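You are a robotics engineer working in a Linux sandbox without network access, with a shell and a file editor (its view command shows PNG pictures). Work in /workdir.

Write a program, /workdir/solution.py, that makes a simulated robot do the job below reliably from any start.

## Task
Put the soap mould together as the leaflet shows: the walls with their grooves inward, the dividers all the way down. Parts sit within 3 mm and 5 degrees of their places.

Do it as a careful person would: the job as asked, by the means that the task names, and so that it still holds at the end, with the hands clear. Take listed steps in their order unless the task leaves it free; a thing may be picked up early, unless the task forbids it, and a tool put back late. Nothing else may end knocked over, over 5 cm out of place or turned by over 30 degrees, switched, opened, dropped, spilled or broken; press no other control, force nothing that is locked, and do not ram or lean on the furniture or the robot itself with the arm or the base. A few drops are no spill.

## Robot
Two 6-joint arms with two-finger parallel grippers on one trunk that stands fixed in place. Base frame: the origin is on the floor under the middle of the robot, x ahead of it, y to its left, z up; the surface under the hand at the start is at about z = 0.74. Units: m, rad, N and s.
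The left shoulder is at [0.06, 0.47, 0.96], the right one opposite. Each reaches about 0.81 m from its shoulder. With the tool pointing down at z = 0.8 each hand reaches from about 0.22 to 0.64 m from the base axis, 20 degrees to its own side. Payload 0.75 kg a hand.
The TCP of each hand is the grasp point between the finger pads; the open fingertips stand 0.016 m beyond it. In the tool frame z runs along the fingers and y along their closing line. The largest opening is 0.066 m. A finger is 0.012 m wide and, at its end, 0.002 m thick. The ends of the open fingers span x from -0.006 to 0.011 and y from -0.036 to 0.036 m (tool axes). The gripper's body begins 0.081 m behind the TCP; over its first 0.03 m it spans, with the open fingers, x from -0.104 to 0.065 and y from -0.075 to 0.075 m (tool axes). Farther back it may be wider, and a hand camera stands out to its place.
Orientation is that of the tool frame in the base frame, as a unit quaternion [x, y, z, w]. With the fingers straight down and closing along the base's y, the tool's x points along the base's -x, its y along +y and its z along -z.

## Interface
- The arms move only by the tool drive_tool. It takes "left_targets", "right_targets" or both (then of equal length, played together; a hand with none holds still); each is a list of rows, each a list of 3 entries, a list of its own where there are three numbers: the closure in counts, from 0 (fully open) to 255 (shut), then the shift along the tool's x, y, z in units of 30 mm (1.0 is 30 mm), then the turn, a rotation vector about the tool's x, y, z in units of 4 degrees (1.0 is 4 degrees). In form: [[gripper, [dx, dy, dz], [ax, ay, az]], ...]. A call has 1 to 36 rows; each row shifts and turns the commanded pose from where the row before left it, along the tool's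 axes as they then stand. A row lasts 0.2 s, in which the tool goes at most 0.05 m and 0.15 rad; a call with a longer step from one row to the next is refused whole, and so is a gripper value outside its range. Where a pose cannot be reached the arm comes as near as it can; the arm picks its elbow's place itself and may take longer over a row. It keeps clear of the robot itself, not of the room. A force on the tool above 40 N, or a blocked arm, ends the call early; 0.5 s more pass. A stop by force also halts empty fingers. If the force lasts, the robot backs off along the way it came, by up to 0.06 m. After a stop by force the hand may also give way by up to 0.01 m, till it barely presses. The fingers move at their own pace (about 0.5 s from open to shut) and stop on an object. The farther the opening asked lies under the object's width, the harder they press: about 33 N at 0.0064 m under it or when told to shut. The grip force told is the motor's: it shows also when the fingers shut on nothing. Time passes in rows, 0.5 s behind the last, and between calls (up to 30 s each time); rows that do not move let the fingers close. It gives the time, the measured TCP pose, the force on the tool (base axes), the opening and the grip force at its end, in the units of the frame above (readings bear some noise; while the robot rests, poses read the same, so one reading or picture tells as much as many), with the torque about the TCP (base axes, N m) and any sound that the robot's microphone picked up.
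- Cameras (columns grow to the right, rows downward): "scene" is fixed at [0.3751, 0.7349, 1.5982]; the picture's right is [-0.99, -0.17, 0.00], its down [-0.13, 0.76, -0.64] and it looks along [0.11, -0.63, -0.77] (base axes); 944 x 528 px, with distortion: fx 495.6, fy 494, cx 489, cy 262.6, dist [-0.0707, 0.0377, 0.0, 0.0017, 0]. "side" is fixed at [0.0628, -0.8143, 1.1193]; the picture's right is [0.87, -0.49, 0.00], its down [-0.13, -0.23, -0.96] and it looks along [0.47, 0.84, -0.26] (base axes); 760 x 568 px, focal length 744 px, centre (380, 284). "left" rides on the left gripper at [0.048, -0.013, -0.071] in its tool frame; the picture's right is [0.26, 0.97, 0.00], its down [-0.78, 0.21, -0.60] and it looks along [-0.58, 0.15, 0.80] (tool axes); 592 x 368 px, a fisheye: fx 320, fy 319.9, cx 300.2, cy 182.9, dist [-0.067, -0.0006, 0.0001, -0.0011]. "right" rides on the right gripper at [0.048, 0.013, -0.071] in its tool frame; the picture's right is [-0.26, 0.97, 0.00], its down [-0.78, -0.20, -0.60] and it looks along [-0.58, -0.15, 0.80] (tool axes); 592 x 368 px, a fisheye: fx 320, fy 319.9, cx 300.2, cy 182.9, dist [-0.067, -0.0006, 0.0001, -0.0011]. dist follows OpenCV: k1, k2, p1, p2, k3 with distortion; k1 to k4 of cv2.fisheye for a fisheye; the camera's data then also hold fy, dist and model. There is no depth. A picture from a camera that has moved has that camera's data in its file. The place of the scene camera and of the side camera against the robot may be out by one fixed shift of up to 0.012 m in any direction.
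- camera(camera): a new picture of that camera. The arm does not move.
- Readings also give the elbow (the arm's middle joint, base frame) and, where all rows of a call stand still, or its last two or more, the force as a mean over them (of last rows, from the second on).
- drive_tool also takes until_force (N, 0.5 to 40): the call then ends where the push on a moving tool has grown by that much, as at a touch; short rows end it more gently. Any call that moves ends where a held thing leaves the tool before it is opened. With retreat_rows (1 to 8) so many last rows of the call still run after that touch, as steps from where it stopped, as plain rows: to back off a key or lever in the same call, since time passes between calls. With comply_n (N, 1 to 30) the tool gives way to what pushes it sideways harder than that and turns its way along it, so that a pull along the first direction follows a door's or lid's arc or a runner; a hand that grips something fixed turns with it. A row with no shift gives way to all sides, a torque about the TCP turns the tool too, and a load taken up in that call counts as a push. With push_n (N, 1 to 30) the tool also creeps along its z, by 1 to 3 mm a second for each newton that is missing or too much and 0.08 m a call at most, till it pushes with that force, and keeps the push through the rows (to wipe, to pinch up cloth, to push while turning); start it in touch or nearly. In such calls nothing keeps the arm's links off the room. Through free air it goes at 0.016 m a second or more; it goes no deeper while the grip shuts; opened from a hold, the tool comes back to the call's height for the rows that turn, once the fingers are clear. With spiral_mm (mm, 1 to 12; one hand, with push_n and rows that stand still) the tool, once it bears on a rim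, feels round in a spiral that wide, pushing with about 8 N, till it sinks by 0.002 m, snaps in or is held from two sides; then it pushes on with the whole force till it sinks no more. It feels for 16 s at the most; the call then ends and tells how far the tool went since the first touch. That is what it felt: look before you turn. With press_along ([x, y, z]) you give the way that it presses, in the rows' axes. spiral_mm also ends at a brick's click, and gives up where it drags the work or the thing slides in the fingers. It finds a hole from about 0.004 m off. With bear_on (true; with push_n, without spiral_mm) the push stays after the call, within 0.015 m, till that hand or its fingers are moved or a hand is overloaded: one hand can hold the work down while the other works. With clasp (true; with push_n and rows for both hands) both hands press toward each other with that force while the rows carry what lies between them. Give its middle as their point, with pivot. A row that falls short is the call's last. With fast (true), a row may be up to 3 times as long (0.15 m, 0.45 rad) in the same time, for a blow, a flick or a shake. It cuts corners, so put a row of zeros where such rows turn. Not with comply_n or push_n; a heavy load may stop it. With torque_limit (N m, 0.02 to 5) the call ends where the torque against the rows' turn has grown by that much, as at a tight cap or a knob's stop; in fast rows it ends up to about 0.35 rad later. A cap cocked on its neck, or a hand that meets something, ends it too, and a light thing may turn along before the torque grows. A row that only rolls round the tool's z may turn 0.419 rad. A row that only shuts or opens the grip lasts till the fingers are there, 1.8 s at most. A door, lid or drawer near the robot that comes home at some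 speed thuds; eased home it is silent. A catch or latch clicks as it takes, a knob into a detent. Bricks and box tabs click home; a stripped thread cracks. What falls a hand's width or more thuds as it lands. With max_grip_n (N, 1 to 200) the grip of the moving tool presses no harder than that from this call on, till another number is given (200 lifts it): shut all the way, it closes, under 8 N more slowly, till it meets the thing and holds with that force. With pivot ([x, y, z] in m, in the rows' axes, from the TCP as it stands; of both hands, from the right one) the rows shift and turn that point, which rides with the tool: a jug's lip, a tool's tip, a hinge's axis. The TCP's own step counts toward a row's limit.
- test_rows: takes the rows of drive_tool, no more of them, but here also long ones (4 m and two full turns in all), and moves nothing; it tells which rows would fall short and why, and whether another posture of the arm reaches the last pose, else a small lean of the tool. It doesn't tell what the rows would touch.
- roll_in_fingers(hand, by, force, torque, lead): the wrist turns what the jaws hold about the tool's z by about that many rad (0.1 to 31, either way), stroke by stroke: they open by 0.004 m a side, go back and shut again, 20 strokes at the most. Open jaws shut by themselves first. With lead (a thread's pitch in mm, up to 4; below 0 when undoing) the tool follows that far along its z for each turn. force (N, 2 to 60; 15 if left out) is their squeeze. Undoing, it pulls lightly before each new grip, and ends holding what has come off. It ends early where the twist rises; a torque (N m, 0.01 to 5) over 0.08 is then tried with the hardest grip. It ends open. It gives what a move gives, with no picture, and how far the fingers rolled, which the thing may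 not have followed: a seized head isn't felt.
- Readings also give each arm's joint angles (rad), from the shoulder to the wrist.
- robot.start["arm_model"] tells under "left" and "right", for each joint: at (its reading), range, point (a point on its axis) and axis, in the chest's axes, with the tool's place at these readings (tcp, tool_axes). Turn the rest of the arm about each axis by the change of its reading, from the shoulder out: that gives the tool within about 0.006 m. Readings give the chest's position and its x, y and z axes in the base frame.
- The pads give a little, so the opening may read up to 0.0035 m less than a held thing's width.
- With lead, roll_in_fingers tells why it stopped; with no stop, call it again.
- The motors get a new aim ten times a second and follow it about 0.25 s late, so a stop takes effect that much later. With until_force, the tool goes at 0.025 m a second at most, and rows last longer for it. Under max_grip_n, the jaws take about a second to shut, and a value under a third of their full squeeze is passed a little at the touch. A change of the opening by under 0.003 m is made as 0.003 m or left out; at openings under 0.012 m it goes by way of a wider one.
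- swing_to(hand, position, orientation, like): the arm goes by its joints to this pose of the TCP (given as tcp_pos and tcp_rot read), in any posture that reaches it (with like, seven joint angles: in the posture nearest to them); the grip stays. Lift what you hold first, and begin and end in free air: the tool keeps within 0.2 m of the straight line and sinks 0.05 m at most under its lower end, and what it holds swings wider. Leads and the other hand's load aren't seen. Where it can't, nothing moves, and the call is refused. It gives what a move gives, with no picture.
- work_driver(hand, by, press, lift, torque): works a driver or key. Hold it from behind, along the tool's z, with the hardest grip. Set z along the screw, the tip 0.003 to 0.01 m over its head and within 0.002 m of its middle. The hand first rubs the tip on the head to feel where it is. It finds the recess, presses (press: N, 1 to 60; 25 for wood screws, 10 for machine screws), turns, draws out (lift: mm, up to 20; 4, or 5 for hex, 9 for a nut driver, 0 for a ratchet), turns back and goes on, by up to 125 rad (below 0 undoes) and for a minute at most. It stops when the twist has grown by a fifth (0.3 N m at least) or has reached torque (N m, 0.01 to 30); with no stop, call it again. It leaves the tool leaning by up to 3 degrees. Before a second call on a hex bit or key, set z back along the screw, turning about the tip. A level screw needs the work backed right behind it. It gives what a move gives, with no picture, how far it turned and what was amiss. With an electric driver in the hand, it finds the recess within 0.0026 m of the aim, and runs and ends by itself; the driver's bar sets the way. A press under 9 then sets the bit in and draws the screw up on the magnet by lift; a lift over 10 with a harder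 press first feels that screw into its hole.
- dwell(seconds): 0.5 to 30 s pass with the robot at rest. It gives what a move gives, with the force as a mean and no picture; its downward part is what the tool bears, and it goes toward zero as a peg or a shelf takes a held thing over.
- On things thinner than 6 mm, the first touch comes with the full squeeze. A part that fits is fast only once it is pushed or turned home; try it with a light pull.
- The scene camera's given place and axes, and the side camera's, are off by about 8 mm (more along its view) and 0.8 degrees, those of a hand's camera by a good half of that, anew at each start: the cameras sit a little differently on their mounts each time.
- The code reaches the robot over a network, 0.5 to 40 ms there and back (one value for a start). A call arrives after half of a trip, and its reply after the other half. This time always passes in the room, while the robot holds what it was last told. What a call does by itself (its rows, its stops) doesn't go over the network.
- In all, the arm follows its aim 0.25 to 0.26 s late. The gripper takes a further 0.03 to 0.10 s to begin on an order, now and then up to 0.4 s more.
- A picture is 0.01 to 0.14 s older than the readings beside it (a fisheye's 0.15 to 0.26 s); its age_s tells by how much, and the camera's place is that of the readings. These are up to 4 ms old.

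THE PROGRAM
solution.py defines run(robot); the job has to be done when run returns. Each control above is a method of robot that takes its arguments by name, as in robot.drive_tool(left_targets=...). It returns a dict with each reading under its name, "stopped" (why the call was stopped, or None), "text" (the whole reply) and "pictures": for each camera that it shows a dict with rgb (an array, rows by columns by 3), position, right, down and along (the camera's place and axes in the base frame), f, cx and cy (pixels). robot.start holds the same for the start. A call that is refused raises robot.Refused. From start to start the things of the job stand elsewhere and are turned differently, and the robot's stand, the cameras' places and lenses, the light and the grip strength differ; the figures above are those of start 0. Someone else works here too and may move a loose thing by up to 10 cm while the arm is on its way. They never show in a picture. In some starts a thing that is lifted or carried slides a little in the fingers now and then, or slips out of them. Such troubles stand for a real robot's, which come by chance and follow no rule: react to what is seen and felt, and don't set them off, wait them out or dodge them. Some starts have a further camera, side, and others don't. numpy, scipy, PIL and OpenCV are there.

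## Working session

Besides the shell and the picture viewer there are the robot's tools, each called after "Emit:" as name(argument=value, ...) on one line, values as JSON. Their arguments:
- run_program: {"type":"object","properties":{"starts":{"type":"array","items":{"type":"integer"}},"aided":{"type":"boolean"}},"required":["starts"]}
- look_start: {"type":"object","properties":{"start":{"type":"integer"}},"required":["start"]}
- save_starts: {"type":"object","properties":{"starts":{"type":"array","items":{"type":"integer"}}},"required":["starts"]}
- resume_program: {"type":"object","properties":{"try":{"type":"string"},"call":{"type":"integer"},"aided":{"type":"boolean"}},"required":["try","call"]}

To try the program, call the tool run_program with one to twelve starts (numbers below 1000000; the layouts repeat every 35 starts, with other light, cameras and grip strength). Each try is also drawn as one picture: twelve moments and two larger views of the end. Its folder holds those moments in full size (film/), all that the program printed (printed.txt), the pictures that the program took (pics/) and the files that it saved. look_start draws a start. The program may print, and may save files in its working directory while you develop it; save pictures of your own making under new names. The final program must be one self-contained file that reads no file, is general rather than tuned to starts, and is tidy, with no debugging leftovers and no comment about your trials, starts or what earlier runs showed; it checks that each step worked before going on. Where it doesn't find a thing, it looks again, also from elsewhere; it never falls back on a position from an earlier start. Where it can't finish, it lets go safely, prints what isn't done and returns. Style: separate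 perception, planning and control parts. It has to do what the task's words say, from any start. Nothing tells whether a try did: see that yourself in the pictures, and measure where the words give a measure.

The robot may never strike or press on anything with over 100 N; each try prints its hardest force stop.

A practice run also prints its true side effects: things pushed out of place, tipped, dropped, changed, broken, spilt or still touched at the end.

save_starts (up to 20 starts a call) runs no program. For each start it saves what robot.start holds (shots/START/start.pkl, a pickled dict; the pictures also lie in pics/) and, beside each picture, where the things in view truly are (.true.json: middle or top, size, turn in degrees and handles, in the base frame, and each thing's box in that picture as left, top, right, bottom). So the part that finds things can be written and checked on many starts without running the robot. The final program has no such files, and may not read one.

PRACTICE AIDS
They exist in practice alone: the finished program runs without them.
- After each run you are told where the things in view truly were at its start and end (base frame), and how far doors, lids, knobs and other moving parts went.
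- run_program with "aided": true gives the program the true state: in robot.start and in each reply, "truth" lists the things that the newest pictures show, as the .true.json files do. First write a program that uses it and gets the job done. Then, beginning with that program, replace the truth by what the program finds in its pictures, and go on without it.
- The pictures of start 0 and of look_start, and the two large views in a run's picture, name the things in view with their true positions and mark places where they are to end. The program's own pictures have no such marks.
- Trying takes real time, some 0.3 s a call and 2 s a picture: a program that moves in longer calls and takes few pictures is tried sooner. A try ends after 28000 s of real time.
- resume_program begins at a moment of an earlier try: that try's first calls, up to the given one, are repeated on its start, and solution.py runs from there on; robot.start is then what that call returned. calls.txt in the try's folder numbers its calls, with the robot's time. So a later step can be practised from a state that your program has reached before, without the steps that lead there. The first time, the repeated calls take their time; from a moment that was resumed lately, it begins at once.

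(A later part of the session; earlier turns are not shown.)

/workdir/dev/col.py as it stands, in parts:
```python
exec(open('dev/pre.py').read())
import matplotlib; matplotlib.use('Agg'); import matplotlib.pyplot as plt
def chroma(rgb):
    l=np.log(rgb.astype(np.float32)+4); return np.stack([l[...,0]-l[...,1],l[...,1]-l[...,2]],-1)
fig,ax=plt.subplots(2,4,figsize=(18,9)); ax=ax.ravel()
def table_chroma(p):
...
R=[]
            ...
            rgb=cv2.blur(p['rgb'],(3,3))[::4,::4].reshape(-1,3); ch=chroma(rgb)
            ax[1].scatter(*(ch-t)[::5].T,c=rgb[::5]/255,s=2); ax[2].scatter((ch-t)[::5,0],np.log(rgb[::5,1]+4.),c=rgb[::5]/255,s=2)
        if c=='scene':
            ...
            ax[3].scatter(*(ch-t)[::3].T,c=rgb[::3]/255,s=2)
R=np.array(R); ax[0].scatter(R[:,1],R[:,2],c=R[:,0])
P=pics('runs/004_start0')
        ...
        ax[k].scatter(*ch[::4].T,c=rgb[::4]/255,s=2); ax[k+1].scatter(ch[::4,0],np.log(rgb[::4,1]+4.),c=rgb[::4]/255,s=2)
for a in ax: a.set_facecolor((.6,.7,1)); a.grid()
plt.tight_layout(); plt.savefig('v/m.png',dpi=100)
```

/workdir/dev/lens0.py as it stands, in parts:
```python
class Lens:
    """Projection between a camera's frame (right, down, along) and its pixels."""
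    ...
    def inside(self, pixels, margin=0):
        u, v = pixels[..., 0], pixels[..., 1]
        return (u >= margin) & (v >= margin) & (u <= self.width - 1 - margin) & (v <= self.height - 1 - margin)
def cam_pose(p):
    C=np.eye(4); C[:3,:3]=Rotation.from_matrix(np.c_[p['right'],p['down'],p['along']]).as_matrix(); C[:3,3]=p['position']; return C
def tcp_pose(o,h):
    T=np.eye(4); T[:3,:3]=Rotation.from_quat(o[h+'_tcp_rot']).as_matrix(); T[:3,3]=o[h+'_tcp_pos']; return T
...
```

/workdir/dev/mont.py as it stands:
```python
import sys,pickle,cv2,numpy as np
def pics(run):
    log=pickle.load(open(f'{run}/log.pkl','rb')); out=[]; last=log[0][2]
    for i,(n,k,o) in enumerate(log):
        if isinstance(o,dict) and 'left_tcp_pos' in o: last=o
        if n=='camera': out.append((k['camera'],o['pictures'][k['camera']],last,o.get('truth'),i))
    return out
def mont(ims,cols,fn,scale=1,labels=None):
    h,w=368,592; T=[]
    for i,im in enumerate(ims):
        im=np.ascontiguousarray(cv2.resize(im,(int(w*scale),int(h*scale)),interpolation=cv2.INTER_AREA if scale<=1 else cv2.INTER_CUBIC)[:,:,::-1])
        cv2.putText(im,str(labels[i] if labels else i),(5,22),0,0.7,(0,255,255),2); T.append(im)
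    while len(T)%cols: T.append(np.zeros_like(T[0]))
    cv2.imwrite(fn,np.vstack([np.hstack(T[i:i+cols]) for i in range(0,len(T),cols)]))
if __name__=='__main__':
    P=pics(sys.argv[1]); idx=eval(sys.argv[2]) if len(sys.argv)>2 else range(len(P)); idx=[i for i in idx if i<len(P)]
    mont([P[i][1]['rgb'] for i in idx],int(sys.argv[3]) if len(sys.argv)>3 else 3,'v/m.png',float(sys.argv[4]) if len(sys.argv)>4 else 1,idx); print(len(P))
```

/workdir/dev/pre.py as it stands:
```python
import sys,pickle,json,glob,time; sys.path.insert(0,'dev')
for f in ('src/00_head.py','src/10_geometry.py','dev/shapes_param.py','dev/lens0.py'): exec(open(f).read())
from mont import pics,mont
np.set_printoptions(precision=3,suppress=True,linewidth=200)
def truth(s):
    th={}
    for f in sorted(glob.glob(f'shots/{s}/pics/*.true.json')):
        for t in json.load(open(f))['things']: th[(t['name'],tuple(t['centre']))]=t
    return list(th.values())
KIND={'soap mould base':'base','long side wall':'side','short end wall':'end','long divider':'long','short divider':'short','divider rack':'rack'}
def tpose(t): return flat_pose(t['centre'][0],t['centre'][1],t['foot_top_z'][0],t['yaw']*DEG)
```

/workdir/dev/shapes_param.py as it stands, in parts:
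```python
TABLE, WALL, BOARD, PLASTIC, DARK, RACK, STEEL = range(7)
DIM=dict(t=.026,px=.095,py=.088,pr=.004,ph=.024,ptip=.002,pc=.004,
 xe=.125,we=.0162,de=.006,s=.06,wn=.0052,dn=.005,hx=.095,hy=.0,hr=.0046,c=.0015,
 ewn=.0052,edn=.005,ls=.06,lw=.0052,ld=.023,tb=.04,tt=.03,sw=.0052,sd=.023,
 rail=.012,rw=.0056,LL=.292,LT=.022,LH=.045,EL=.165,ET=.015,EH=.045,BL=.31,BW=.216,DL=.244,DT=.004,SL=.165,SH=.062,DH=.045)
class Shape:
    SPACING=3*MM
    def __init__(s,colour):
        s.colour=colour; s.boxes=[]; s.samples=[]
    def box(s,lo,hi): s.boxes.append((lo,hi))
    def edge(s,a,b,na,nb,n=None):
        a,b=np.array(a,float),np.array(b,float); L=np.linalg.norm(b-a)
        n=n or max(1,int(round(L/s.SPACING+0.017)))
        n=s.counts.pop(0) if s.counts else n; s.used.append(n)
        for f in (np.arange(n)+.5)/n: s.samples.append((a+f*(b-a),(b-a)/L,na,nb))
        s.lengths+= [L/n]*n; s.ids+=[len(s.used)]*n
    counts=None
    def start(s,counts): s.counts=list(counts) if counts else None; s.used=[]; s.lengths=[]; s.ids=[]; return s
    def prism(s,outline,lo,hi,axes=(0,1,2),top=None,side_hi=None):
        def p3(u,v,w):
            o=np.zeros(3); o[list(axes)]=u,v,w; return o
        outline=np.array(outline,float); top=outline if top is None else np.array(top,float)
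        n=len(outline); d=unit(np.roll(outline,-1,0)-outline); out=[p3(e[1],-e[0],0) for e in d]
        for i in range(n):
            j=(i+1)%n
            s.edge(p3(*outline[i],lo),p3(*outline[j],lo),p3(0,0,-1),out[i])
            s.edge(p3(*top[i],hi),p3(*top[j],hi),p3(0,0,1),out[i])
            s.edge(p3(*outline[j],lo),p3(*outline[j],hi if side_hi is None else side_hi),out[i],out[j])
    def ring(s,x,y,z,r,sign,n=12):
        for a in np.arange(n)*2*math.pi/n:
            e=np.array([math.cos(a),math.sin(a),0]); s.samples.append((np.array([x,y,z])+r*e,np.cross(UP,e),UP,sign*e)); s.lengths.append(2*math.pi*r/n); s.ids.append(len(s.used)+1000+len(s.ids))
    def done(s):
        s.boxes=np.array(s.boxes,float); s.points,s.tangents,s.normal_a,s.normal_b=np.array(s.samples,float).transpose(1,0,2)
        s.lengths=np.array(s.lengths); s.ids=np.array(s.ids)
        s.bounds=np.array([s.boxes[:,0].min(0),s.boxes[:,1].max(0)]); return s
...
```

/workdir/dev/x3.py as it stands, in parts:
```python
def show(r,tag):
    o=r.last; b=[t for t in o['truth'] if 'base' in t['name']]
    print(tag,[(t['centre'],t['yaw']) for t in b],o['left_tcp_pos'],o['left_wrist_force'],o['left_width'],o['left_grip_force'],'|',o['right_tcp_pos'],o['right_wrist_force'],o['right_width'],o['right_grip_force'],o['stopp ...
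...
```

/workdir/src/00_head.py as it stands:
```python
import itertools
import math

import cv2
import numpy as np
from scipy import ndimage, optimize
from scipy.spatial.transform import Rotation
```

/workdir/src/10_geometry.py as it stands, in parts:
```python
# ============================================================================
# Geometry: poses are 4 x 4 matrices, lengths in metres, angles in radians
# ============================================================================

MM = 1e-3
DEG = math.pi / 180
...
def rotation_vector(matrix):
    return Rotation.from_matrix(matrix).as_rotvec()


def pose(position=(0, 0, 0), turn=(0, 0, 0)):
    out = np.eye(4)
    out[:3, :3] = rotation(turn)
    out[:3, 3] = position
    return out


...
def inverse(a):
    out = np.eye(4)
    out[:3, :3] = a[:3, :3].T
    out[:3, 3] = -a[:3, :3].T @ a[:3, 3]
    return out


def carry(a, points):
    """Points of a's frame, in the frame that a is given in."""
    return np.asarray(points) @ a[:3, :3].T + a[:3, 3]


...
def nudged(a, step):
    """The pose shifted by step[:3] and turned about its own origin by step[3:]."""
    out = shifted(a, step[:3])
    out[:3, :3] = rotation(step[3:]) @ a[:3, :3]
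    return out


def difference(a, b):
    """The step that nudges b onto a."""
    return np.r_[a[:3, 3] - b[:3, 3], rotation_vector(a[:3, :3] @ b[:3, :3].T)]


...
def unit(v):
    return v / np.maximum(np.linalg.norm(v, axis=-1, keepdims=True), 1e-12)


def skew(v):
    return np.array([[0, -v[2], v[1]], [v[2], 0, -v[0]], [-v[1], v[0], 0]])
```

View /workdir/v/m.png

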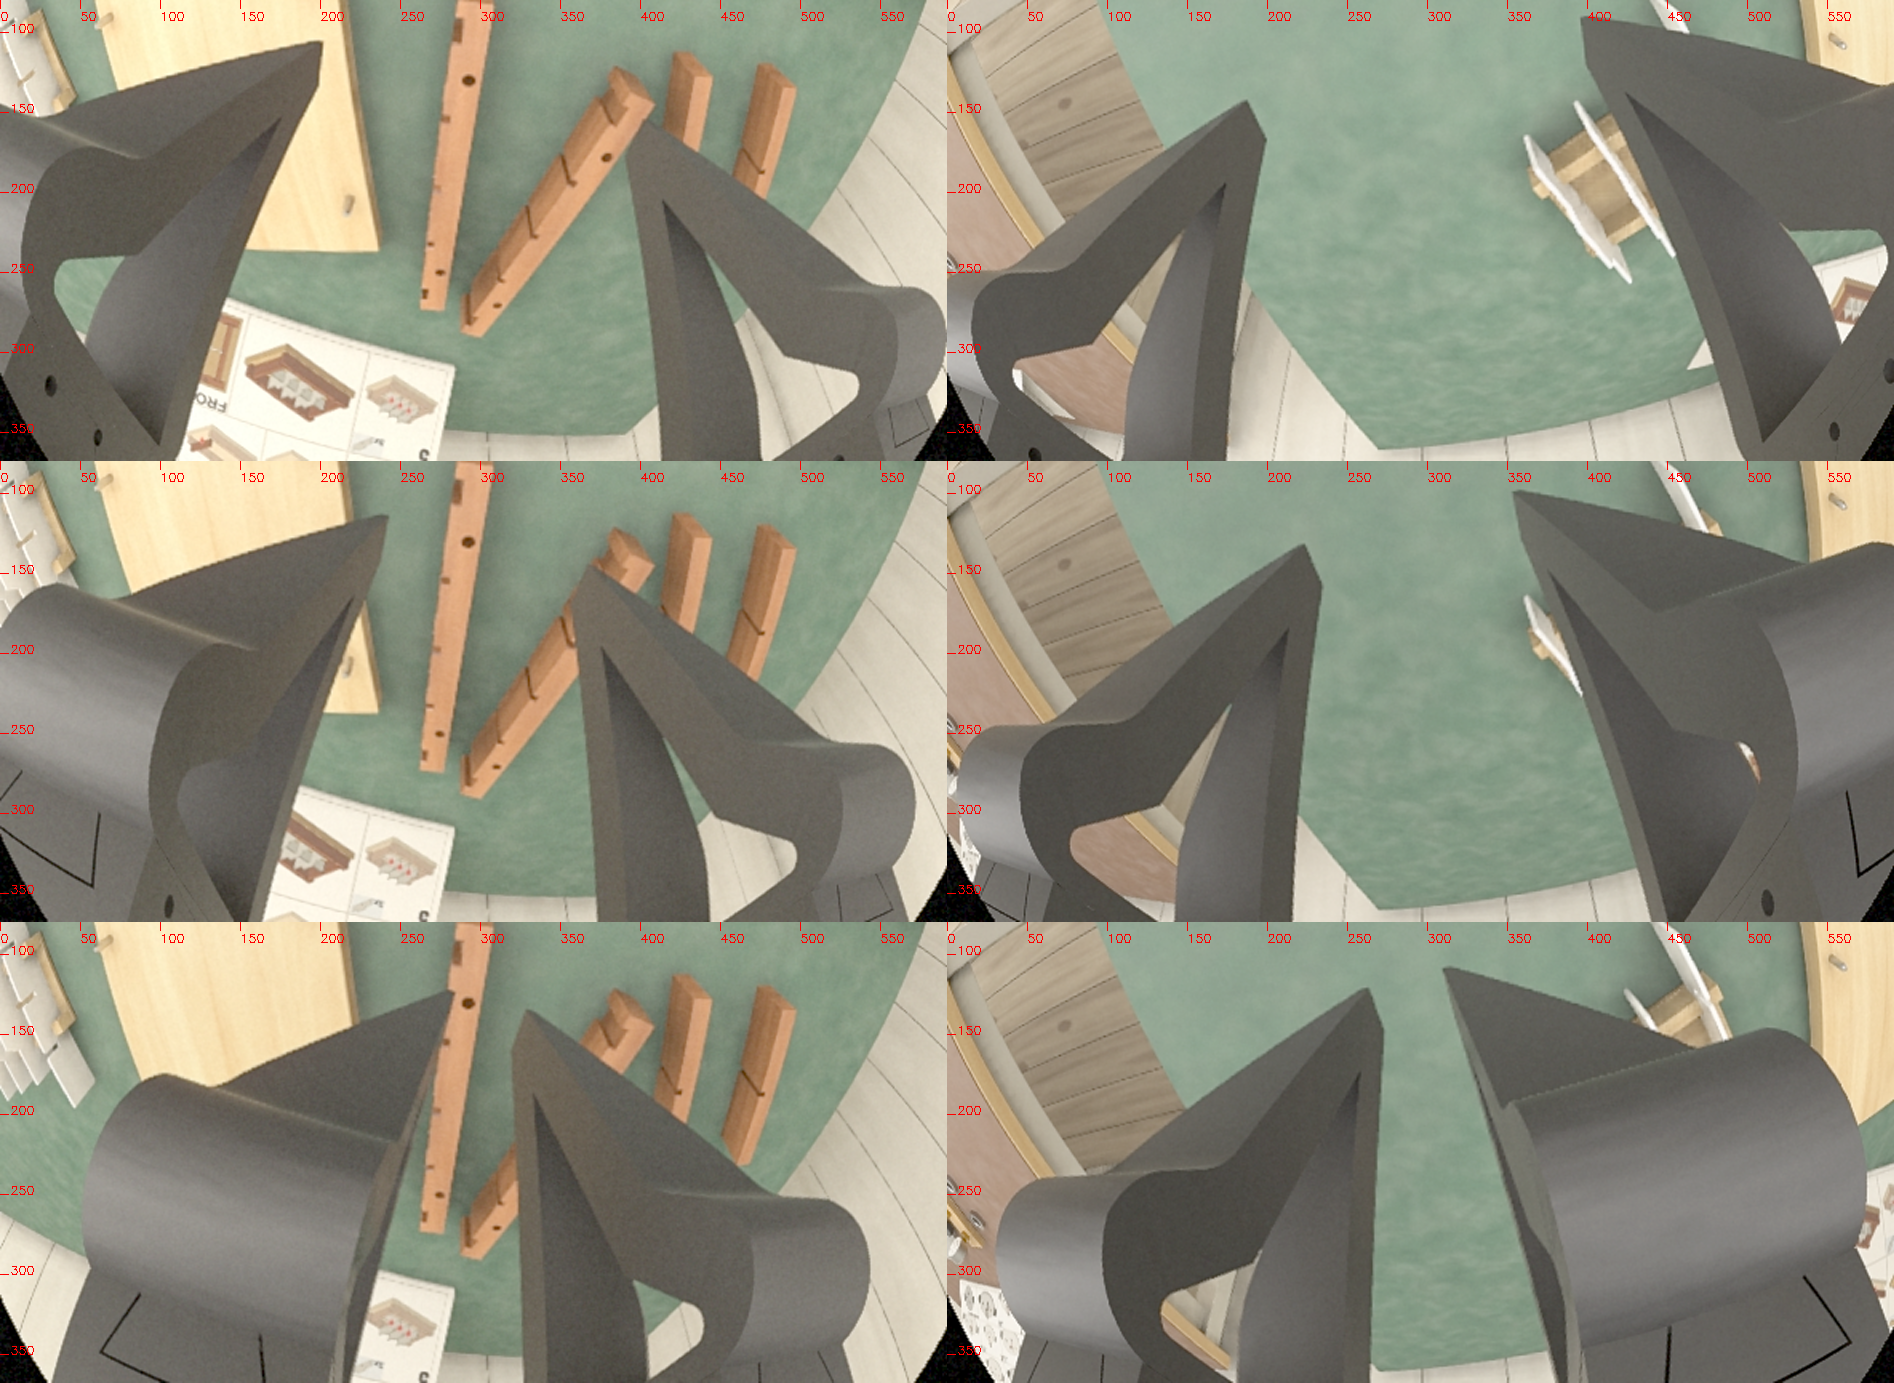

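```bash
cd /workdir; cat > dev/plot.py <<'EOF'
import numpy as np,cv2
class Ax:
    def __init__(s,xl,yl,w=440,h=380,title='',bg=(255,190,170)):
        s.xl,s.yl,s.w,s.h=xl,yl,w,h; s.im=np.full((h,w,3),bg,np.uint8)
        for lim,k in ((xl,0),(yl,1)):
            st=10**np.floor(np.log10((lim[1]-lim[0])/4)); st*= [m for m in (1,2,5,10) if (lim[1]-lim[0])/(st*m)<=11][0]
            for v in np.arange(np.ceil(lim[0]/st)*st,lim[1],st):
                if k==0: x=s.px(v,0)[0]; cv2.line(s.im,(x,0),(x,h),(200,200,200)); cv2.putText(s.im,f'{v:.3g}' if abs(v)>1e-9 else '0',(x,h-4),0,.35,(0,0,0))
                else: y=s.px(0,v)[1]; cv2.line(s.im,(0,y),(w,y),(200,200,200)); cv2.putText(s.im,f'{v:.3g}' if abs(v)>1e-9 else '0',(2,y),0,.35,(0,0,0))
        cv2.putText(s.im,title,(40,14),0,.5,(0,0,0)); cv2.rectangle(s.im,(0,0),(w-1,h-1),(0,0,0))
    def px(s,x,y): return (np.int32((x-s.xl[0])/(s.xl[1]-s.xl[0])*s.w),np.int32((s.yl[1]-y)/(s.yl[1]-s.yl[0])*s.h))
    def scatter(s,x,y,c=(0,0,0),r=0):
        X,Y=s.px(np.asarray(x),np.asarray(y)); c=np.broadcast_to(c,(len(X),3))[:,::-1]
        if r:
            for a,b,k in zip(X,Y,c): cv2.circle(s.im,(int(a),int(b)),r,[int(v) for v in k],-1)
        else:
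            ok=(X>=0)&(Y>=0)&(X<s.w)&(Y<s.h); s.im[Y[ok],X[ok]]=c[ok]
    def line(s,x,y,c=(0,0,0),t=1):
        X,Y=s.px(np.asarray(x),np.asarray(y)); cv2.polylines(s.im,[np.c_[X,Y]],False,c[::-1],t,cv2.LINE_AA)
def save(ax,cols,fn='v/m.png'):
    T=[a.im if isinstance(a,Ax) else a for a in ax]
    while len(T)%cols: T.append(np.zeros_like(T[0]))
    cv2.imwrite(fn,np.vstack([np.hstack(T[i:i+cols]) for i in range(0,len(T),cols)]))
EOF
python3 - <<'EOF'
s=open('/workdir/dev/col.py').read()
s=s.replace("import matplotlib; matplotlib.use('Agg'); import matplotlib.pyplot as plt","from plot import *")
s=s.replace("fig,ax=plt.subplots(2,4,figsize=(18,9)); ax=ax.ravel()","ax=[Ax((-.7,0),(-.2,.5),title='table'),Ax((-.3,1.5),(-.5,1),title='hand'),Ax((-.3,1.5),(2,5.6)),Ax((-.3,1.5),(-.5,1),title='scene')]+[Ax((-.6,1.2),(-.3,1.2)),Ax((-.6,1.2),(2,5.6)),Ax((-.6,1.2),(-.3,1.2)),Ax((-.6,1.2),(2,5.6))]")
s=s.replace("/255,s=2",",r=0").replace("c=R[:,0])","c=np.array([[255,0,0],[0,0,255],[0,128,0],[0,0,0]])[R[:,0].astype(int)],r=3)")
s=s[:s.index("for a in ax: a.set_face")]+"save(ax,4)\n"
open('/workdir/dev/col.py','w').write(s)
EOF
python3 dev/col.py 2>&1 | tail -3
```

```text
(no output)
```

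View /workdir/v/m.png

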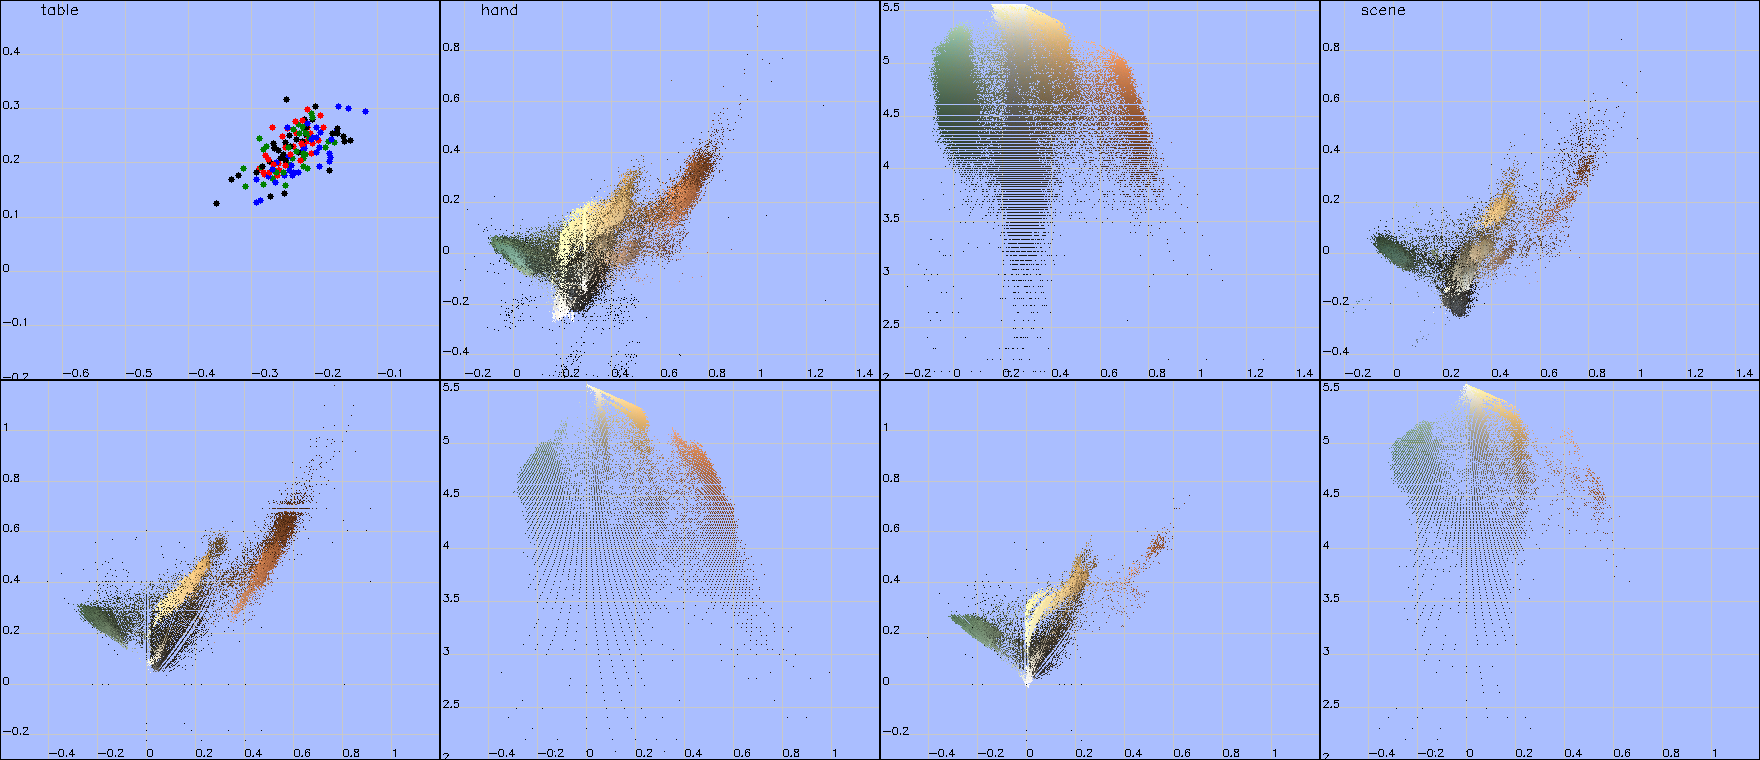

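```bash
cd /workdir; python3 - <<'EOF'
s=open('dev/lens0.py').read()
lens=s[:s.index('def cam_pose')]
open('src/30_pictures.py','w').write('''# ============================================================================
# Perception: pictures and their colours
# ============================================================================

'''+lens+'''

def pixels_at(image, places):
    """The image read at fractional places, a 2-D array of (column, row)."""
    places = np.asarray(places, np.float32)
    return cv2.remap(image, places[..., 0], places[..., 1], cv2.INTER_LINEAR,
                     borderMode=cv2.BORDER_REPLICATE)


def soft_step(value, width):
    return 0.5 + 0.5 * np.tanh(value / width)


def log_colour(rgb):
    """Log of red over green, log of green over blue, and log of green."""
    red, green, blue = np.moveaxis(np.log(rgb + 4.0), -1, 0)
    return red - green, green - blue, green


class Picture:
    """A picture, the camera's pose as told, and what each pixel is likely to show."""

    def __init__(self, name, data, cast=None):
        self.name = name
        self.lens = Lens(data)
        self.rgb = np.asarray(data["rgb"], np.float32)[..., :3]
        self.told = pose(data["position"], rotation_vector(np.c_[data["right"], data["down"], data["along"]]))
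        self.blind = np.zeros(self.rgb.shape[:2], np.uint8)
        smooth = cv2.GaussianBlur(self.rgb, (0, 0), 0.7)
        self.cast = cast if cast is not None else self.table_colour(smooth)
        self.colours = self.classify(smooth)

    def table_colour(self, smooth):
        """The camera's colour cast, from the greenest part of the table top."""
        grid = np.stack(np.meshgrid(np.arange(0.27, 0.75, 0.01), np.arange(-0.6, 0.6, 0.01), TABLE_Z), -1)
        places = self.lens.project(carry(inverse(self.told), grid.reshape(-1, 3)))
        seen = pixels_at(smooth, places[self.lens.inside(places)][None])[0]
        a, b, _ = log_colour(seen[seen.max(1) > 45])
        green = a < np.percentile(a, 10) + 0.12
        return float(np.median(a[green])), float(np.median(b[green]))

    def classify(self, smooth):
        raw_a, raw_b, light = log_colour(smooth)
        a, b = raw_a - self.cast[0], raw_b - self.cast[1]
        clipped = soft_step(smooth.max(2) - 246, 6)
        table = soft_step(0.135 - a + 0.15 * b, 0.04) * (1 - clipped)
        wall = soft_step(a - 0.55 * b - 0.43, 0.04)
        rest = (1 - table) * (1 - wall)
        yellow = (1 - clipped) * soft_step(b + 0.5 * (a - 0.3) - 0.08, 0.05) \\
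            + clipped * soft_step(raw_b - 0.1 - 0.4 * self.cast[1], 0.04)
        level = np.median(light[table > 0.9]) if (table > 0.9).sum() > 500 else np.median(light)
        bright = soft_step(light - level + 0.2, 0.15)
        yellow = yellow * soft_step(light - level + 0.75, 0.15)
        maps = {TABLE: table, WALL: wall * (1 - table), BOARD: rest * yellow,
                PLASTIC: rest * (1 - yellow) * bright, DARK: rest * (1 - yellow) * (1 - bright)}
        return np.stack([maps[k] for k in sorted(maps)], -1).astype(np.float32)


''')
EOF
cat > src/32_fitting.py <<'EOF'
# ============================================================================
# Perception: fitting the models' edges to pictures
# ============================================================================

class Body:
    """Shapes that move as one. Its pose is what a fit estimates."""

    def __init__(self, where, pieces=()):
        self.pose = where.copy()
        self.pieces = list(pieces)      # (shape, its pose in the body)


class View:
    """A picture from a camera that is mounted on a body."""

    def __init__(self, picture, body, mount=np.eye(4)):
        self.picture, self.body, self.mount = picture, body, mount

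    @property
    def camera(self):
        return self.body.pose @ self.mount

    def project(self, points):
        return self.picture.lens.project(carry(inverse(self.camera), points))


class Tie:
    """What is known beforehand: body b stands at 'relative' in body a (None: in the room).

    'spread' holds the uncertainty along and about b's own axes."""

    def __init__(self, a, b, relative, spread):
        self.a, self.b, self.relative = a, b, relative.copy()
        self.spread = np.asarray(spread, float)

    def terms(self):
        expected = self.relative if self.a is None else self.a.pose @ self.relative
        to_b = np.kron(np.eye(2), expected[:3, :3].T) / self.spread[:, None]
        slopes = [(self.b, to_b)]
        if self.a is not None:
            lever = np.eye(6)
            lever[:3, 3:] = -skew(self.b.pose[:3, 3] - self.a.pose[:3, 3])
            slopes.append((self.a, -to_b @ lever))
        return to_b @ difference(self.b.pose, expected), slopes


def placed_shapes(bodies):
    return [(shape, body.pose @ offset, body) for body in bodies for shape, offset in body.pieces]


def cast_rays(origin, directions, shapes, shrink=0.0):
    """For each ray: distance to the first shape hit, that shape's index and the upward part of its normal."""
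    count = len(directions)
    distance, index, upward = np.full(count, np.inf), np.full(count, -1), np.zeros(count)
    for number, (shape, where, _) in enumerate(shapes):
        if not len(shape.boxes):
            continue
        start = (origin - where[:3, 3]) @ where[:3, :3]
        local = directions @ where[:3, :3]
        reciprocal = 1 / np.where(np.abs(local) < 1e-9, 1e-9, local)
        low, high = (shape.bounds[:, None] - start) * reciprocal
        near = np.flatnonzero(np.minimum(low, high).max(1) < np.maximum(low, high).min(1))
        if not len(near):
            continue
        low = (shape.boxes[:, 0] + shrink - start) * reciprocal[near, None]
        high = (shape.boxes[:, 1] - shrink - start) * reciprocal[near, None]
        entries = np.minimum(low, high)
        entry = entries.max(2)
        entry[(entry > np.maximum(low, high).min(2)) | (entry < 0)] = np.inf
        rows, box = np.arange(len(near)), entry.argmin(1)
        first = entry[rows, box]
        closer = first < distance[near]
        axis = entries[rows, box].argmax(1)
        hit = near[closer]
        distance[hit], index[hit] = first[closer], number
        upward[hit] = (-np.sign(local[near, axis]) * where[2, axis])[closer]
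    return distance, index, upward


class Edges:
    """Points on the edges of some bodies that a view should show, and where it does show them."""

    STEP = 4.0          # pixels between points
    SIDE = 1.75         # pixels from an edge at which its two sides are judged
    CANDIDATES = 3

    def __init__(self, view, bodies, others=(), step=STEP):
        self.view = view
        shapes = placed_shapes(bodies)
        blocking = shapes + placed_shapes([b for b in others if b is not view.body])
        self.bodies = [body for _, _, body in shapes]
        self.gather(shapes, step)
        eye = view.camera[:3, 3]
        world = self.world()
        depth = np.linalg.norm(world - eye, axis=1)
        self.keep(cast_rays(eye, unit(world - eye), blocking, 0.15 * MM)[0] > depth - 0.6 * MM)
        self.judge_sides(blocking)

    FIELDS = ("local", "piece", "edge", "sample", "place", "normal")

    def keep(self, chosen):
        for name in self.FIELDS:
            setattr(self, name, getattr(self, name)[chosen])

    def __len__(self):
        return len(self.piece)

    def world(self):
        poses = np.array([body.pose for body in self.bodies])[self.piece]
        return np.einsum("nij,nj->ni", poses[:, :3, :3], self.local) + poses[:, :3, 3]

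    def gather(self, shapes, step):
        picture, camera = self.view.picture, self.view.camera
        found = []
        for number, (shape, where, body) in enumerate(shapes):
            to_camera = inverse(camera) @ where
            sight = unit(inverse(to_camera)[:3, 3] - shape.points)
            facing = np.maximum((sight * shape.normal_a).sum(1), (sight * shape.normal_b).sum(1)) > 0
            points = carry(to_camera, shape.points)
            place = picture.lens.project(points)
            along = picture.lens.project(points + 1e-4 * shape.tangents @ to_camera[:3, :3].T) - place
            length = np.linalg.norm(along, axis=1) * shape.lengths / 1e-4
            tally = np.floor(np.cumsum(np.minimum(length / step, 1.0)))
            chosen = facing & (points[:, 2] > 0.02) & picture.lens.inside(place, 4) \
                & (np.diff(tally, prepend=0) > 0) & (length * shape.edge_size > 2.5)
            chosen = np.flatnonzero(chosen)
            column, row = np.rint(place[chosen]).astype(int).T
            chosen = chosen[picture.blind[row, column] == 0]
            found.append((carry(inverse(body.pose) @ where, shape.points[chosen]), np.full(len(chosen), number),
                          shape.edge[chosen] + 10000 * number, chosen, place[chosen],
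                          unit(along[chosen] @ [[0, 1], [-1, 0]])))
        for name, values in zip(self.FIELDS, zip(*found)):
            setattr(self, name, np.concatenate(values))

    def judge_sides(self, blocking):
        """Keep the points where the model has one clean step, and note the colour on either side."""
        camera, count = self.view.camera, len(self)
        offsets = np.array([-3.0, -0.6, 0.6, 3.0])
        places = self.place[:, None] + offsets[:, None] * self.normal[:, None]
        rays = self.view.picture.lens.rays(places.reshape(-1, 2)) @ camera[:3, :3].T
        _, index, upward = cast_rays(camera[:3, 3], rays, blocking)
        colour = np.array([shape.colour for shape, _, _ in blocking] + [TABLE])[index].reshape(count, 4)
        upward = np.where(index < 0, 1.0, upward).reshape(count, 4)
        alike = (colour[:, :-1] == colour[:, 1:]) & (np.abs(np.diff(upward, axis=1)) < 0.3)
        self.sides = colour[:, 1:3]
        self.brighter = np.where(colour[:, 1] == colour[:, 2], np.sign(upward[:, 2] - upward[:, 1]), 0)
        self.clean = alike[:, 0] & alike[:, 2]
        self.FIELDS = Edges.FIELDS + ("sides", "brighter", "clean")
        self.keep(~alike[:, 1] & (colour != DARK).all(1))

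    def search(self, reach):
        """Look along each point's normal for steps with the expected colours on their two sides."""
        count = len(self)
        self.offsets, self.scores = np.zeros((2, count, self.CANDIDATES))
        if not count:
            return self
        picture, margin = self.view.picture, int(round(2 * self.SIDE + 0.5))
        steps = np.arange(-2 * math.ceil(reach) - margin, 2 * math.ceil(reach) + margin + 1) / 2
        places = self.place[:, None] + steps[:, None] * self.normal[:, None]
        along = (self.normal @ [[0, -1], [1, 0]])[:, None]
        profile = sum(pixels_at(picture.rgb, places + k * along) for k in (-1.2, 0, 1.2)) / 3
        slope = ndimage.gaussian_filter1d(profile, 1.5, axis=1, order=1) * 2
        strength = np.linalg.norm(slope, axis=2)
        colours = np.concatenate([pixels_at(picture.colours[..., :3], places),
                                  pixels_at(picture.colours[..., 3:], places)], -1)
        rows = np.arange(count)
        before = np.roll(colours[rows, :, self.sides[:, 0]], margin, 1)
        after = np.roll(colours[rows, :, self.sides[:, 1]], -margin, 1)
        score = (0.08 + before) * (0.08 + after) * strength ** 2 / (strength ** 2 + 6.0 ** 2)
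        score *= (self.brighter[:, None] * slope.sum(2) >= 0) & picture.lens.inside(places, 2)
        score *= pixels_at(picture.blind, places) == 0
        left, right = np.roll(strength, 1, 1), np.roll(strength, -1, 1)
        score *= (strength > left) & (strength >= right)
        score[:, :margin] = score[:, -margin:] = 0
        best = np.argsort(-score * np.exp(-0.5 * (steps / reach) ** 2), axis=1)[:, :self.CANDIDATES]
        pick = rows[:, None], best
        fraction = 0.5 * (left - right)[pick] / np.minimum((left - 2 * strength + right)[pick], -1e-6)
        self.offsets = steps[best] + 0.5 * np.clip(fraction, -0.5, 0.5)
        self.scores = score[pick]
        return self

    def misses(self, tolerance):
        """Per point: pixels from the step that it most likely belongs to, and how sure that is."""
        moved = ((self.view.project(self.world()) - self.place) * self.normal).sum(1)
        miss = moved[:, None] - self.offsets
        odds = self.scores * np.exp(-0.5 * (miss / tolerance) ** 2)
        pick = np.arange(len(self)), odds.argmax(1)
        return miss[pick], odds[pick] / (odds.sum(1) + 0.1)

    def slopes(self):
        """How each point's miss changes with a nudge of its own body, and of the camera's body."""
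        camera, world = self.view.camera, self.world()
        by_point = np.einsum("ni,nij->nj", self.normal, self.view.picture.lens.slopes(carry(inverse(camera), world)))
        by_point = by_point @ camera[:3, :3].T
        origins = np.array([body.pose[:3, 3] for body in self.bodies])[self.piece]
        return (np.c_[by_point, np.cross(world - origins, by_point)],
                -np.c_[by_point, np.cross(world - self.view.body.pose[:3, 3], by_point)])

    def weights(self, sure, tolerance):
        """The points of one edge share part of their error, so long edges count for less per point."""
        _, group = np.unique(self.edge, return_inverse=True)
        together = np.bincount(group, sure)[group]
        own = np.where(self.clean, 0.4, 0.9) * tolerance
        return sure / (own ** 2 + together * 0.15 ** 2)

    def of(self, body):
        return np.array([b is body for b in self.bodies])[self.piece]


class Fit:
    """The poses of bodies and cameras that best explain some pictures, given the ties."""

    def __init__(self, views, bodies, ties, others=()):
        self.views, self.bodies, self.ties, self.others = list(views), list(bodies), list(ties), list(others)
        self.free = list(dict.fromkeys(b for tie in self.ties for b in (tie.a, tie.b) if b is not None))
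        self.edges, self.information = [], None

    def columns(self, body):
        start = 6 * self.free.index(body)
        return slice(start, start + 6)

    def equations(self, tolerance, assume_seen=False):
        size = 6 * len(self.free)
        information, pull = np.zeros((size, size)), np.zeros(size)
        for tie in self.ties:
            error, slopes = tie.terms()
            rows = np.zeros((6, size))
            for body, slope in slopes:
                rows[:, self.columns(body)] = slope
            information += rows.T @ rows
            pull += rows.T @ error
        for edges in self.edges:
            if not len(edges):
                continue
            miss, sure = (np.zeros(len(edges)), np.ones(len(edges))) if assume_seen else edges.misses(tolerance)
            by_body, by_camera = edges.slopes()
            rows = np.zeros((len(edges), size))
            for body in self.bodies:
                if body in self.free:
                    mine = edges.of(body)
                    rows[mine, self.columns(body)] = by_body[mine]
            if edges.view.body in self.free:
                rows[:, self.columns(edges.view.body)] += by_camera
            weighted = rows.T * edges.weights(sure, tolerance)
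            information += weighted @ rows
            pull += weighted @ miss
        return information, pull

    def solve(self, reaches=(12, 6, 3)):
        """Search within each of these distances (pixels) in turn, and settle on what was found."""
        for reach in reaches:
            step = Edges.STEP * (1.5 if reach > 6 else 1)
            self.edges = [Edges(view, self.bodies, self.others, step).search(reach) for view in self.views]
            for tolerance in np.geomspace(reach * 0.6, max(0.8, reach * 0.15), 5):
                self.information, pull = self.equations(tolerance)
                change = -np.linalg.solve(self.information, pull)
                for body in self.free:
                    body.pose = nudged(body.pose, change[self.columns(body)])
        return self

    def support(self, body=None, view=None):
        """How many edge points of a body were found where they belong, and how many should show."""
        found = total = 0
        for edges in self.edges:
            if len(edges) and view in (None, edges.view):
                mine = edges.of(body) if body is not None else np.ones(len(edges), bool)
                miss, sure = edges.misses(1.0)
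                found += int(((sure > 0.4) & (np.abs(miss) < 1.2) & mine).sum())
                total += int(mine.sum())
        return found, total

    def spread(self, body, reference, points):
        """The uncertainty of points of a body against another body, along the latter's axes: n x 3."""
        covariance = np.linalg.inv(self.information)
        out = []
        for point in carry(body.pose, points):
            rows = np.zeros((3, len(covariance)))
            for which, sign in ((body, 1), (reference, -1)):
                if which in self.free:
                    rows[:, self.columns(which)] = sign * np.c_[np.eye(3), -skew(point - which.pose[:3, 3])]
            rows = reference.pose[:3, :3].T @ rows
            out.append(np.sqrt(np.diag(rows @ covariance @ rows.T)))
        return np.array(out)


EOF
python3 - <<'EOF'
s=open('/workdir/dev/shapes_param.py').read()
s=s.replace("TABLE, WALL, BOARD, PLASTIC, DARK, RACK, STEEL = range(7)","TABLE, WALL, BOARD, PLASTIC, DARK = range(5); RACK=BOARD; TABLE_Z=0.74")
s=s.replace("def edge(s,","def line(s,").replace("s.edge(","s.line(").replace("s.ids=np.array(s.ids)","s.edge=np.array(s.ids); s.edge_size=np.where(s.edge>=1000,8,np.bincount(s.edge)[s.edge])")
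s=s.replace("SPACING=3*MM","SPACING=2*MM")
open('/workdir/dev/shapes_param.py','w').write(s)
s=open('/workdir/dev/pre.py').read()
s=s.replace("'dev/lens0.py')","'dev/lens0.py','src/30_pictures.py','src/32_fitting.py')")
s+='''
def draw(view,edges=None,scale=1.5,bodies=None):
    im=cv2.resize(view.picture.rgb.astype(np.uint8),None,fx=scale,fy=scale,interpolation=cv2.INTER_CUBIC)
    b=cv2.resize(view.picture.blind,None,fx=scale,fy=scale)>0; im[b]=im[b]//2+np.array([0,0,70],np.uint8)
    if edges is not None and len(edges):
        miss,sure=edges.misses(1.0); uv=view.project(edges.world())
        for p,m,s in zip(uv,miss,sure):
            cv2.circle(im,tuple(np.rint(((p+.5)*scale-.5)*16).astype(int)),16,(0,0,255) if s>.4 and abs(m)<1.2 else (255,0,255),-1,cv2.LINE_AA,4)
    return im
'''
open('/workdir/dev/pre.py','w').write(s)
EOF
cat > dev/g1.py <<'EOF'
exec(open('dev/pre.py').read())
P=pics('runs/004_start0'); S=shapes(DIM); st=pickle.load(open('shots/0/start.pkl','rb'))
cast={c:Picture(c,st['pictures'][c]).cast for c in st['pictures']}
bodies=[Body(tpose(t),[(S[KIND[t['name']]],np.eye(4))]) for t in truth(0)]
ims=[];views=[]
for i,(c,p,o,_,_) in enumerate(P):
    pic=Picture(c,p,cast[c]); t=time.time()
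    if c in('left','right'):
        T=tcp_pose(o,c); hb=Body(T); v=View(pic,hb,inverse(T)@pic.told); sp=[6*MM]*3+[3*DEG]*3
    else: T=pic.told; hb=Body(T); v=View(pic,hb); sp=[10*MM]*3+[1*DEG]*3
    F=Fit([v],bodies,[Tie(None,hb,T,sp)]).solve((30,20,12,6,3))
    d=difference(hb.pose,T); print(i,c,F.support(),d[:3]*1000,d[3:]/DEG,round(time.time()-t,2))
    ims.append(draw(v,F.edges[0])); views.append((c,p,o,v.camera))
pickle.dump(views,open('v/views4.pkl','wb'))
idx=[0,3,9,13,23,25]
mont([ims[i] for i in idx],2,'v/m.png',1.5,idx)
EOF
python3 dev/g1.py
```

```text
0 left (682, 971) [-1.734  2.123 -1.14 ] [ 0.571  1.092 -0.621] 0.19
1 left (599, 1008) [-1.321  1.982 -1.09 ] [ 0.622  1.013 -0.566] 0.19
2 left (445, 1095) [-0.911  2.385 -1.827] [ 0.758  1.047 -0.194] 0.21
3 left (671, 954) [ 0.272  4.238 -1.357] [ 0.405  1.128 -0.335] 0.18
4 left (489, 795) [ 0.182  5.61  -1.665] [ 0.355  1.253 -0.211] 0.16
5 left (462, 753) [-0.554  2.481 -2.945] [ 0.652  1.037 -0.392] 0.17
6 left (611, 842) [-0.909  0.831 -2.681] [ 0.83   0.624 -0.302] 0.17
7 left (659, 930) [-0.563 -0.093 -1.381] [ 0.559  1.138 -0.283] 0.17
8 left (564, 903) [-1.284  0.559 -1.54 ] [ 0.791  1.215 -0.238] 0.17
9 left (596, 831) [-1.785  1.195 -2.038] [ 0.456  1.449 -0.264] 0.16
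10 left (713, 907) [ 1.141 -0.799 -2.154] [ 0.276  1.036 -0.598] 0.17
11 left (655, 881) [ 1.404 -0.404 -1.534] [ 0.048  1.078 -0.52 ] 0.17
12 left (510, 714) [ 2.438 -0.817 -2.112] [ 0.29   0.84  -0.392] 0.16
13 left (613, 701) [ 1.445 -1.371 -1.498] [-0.137  1.171 -0.456] 0.14
14 left (547, 795) [-1.808 -0.351 -0.646] [-0.157  1.248 -0.261] 0.15
15 left (441, 740) [-1.99   0.682 -0.816] [-0.029  1.247 -0.369] 0.15
16 left (582, 826) [-1.263  0.161 -1.145] [-0.093  1.382 -0.509] 0.15
17 left (700, 932) [-0.834  3.478 -0.448] [ 0.073  0.566 -0.392] 0.17
18 left (757, 1260) [ 3.824  2.099 -0.96 ] [ 0.222  0.88  -0.428] 0.21
19 scene (715, 796) [  4.947  -2.584 -10.486] [ 0.255 -0.277 -0.825] 0.17
20 side (941, 1060) [ 5.173  7.084 -4.899] [-0.267  0.457  0.39 ] 0.22
21 right (649, 883) [ 1.29   0.994 -0.18 ] [-0.037  0.643  1.205] 0.18
22 right (675, 976) [1.44  1.949 0.778] [-0.08   0.799  1.218] 0.18
23 right (777, 1256) [ 1.278  0.665 -1.561] [-0.101  0.83   1.208] 0.21
24 right (735, 1005) [-3.136  2.142 -1.138] [0.149 1.064 1.21 ] 0.18
25 right (575, 712) [-3.925  2.717 -0.18 ] [0.048 1.038 1.22 ] 0.15
26 right (825, 1231) [ 0.244  2.53  -1.429] [0.157 0.914 1.456] 0.22
27 right (741, 899) [ 1.883 -4.168 -2.223] [-0.542  0.372  1.383] 0.18
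28 right (635, 743) [ 2.605 -4.815 -2.643] [-0.709  0.379  1.17 ] 0.16
29 right (608, 882) [ 2.503  0.124 -2.655] [-0.38   0.551  1.178] 0.17
30 right (636, 797) [-0.773  1.217 -2.308] [-0.15   0.758  1.078] 0.17
31 right (598, 1078) [ 2.188 -0.057 -3.832] [-0.57   0.45   1.398] 0.22
32 right (661, 1157) [ 1.39   0.948 -3.831] [-0.457  0.41   1.331] 0.21
```

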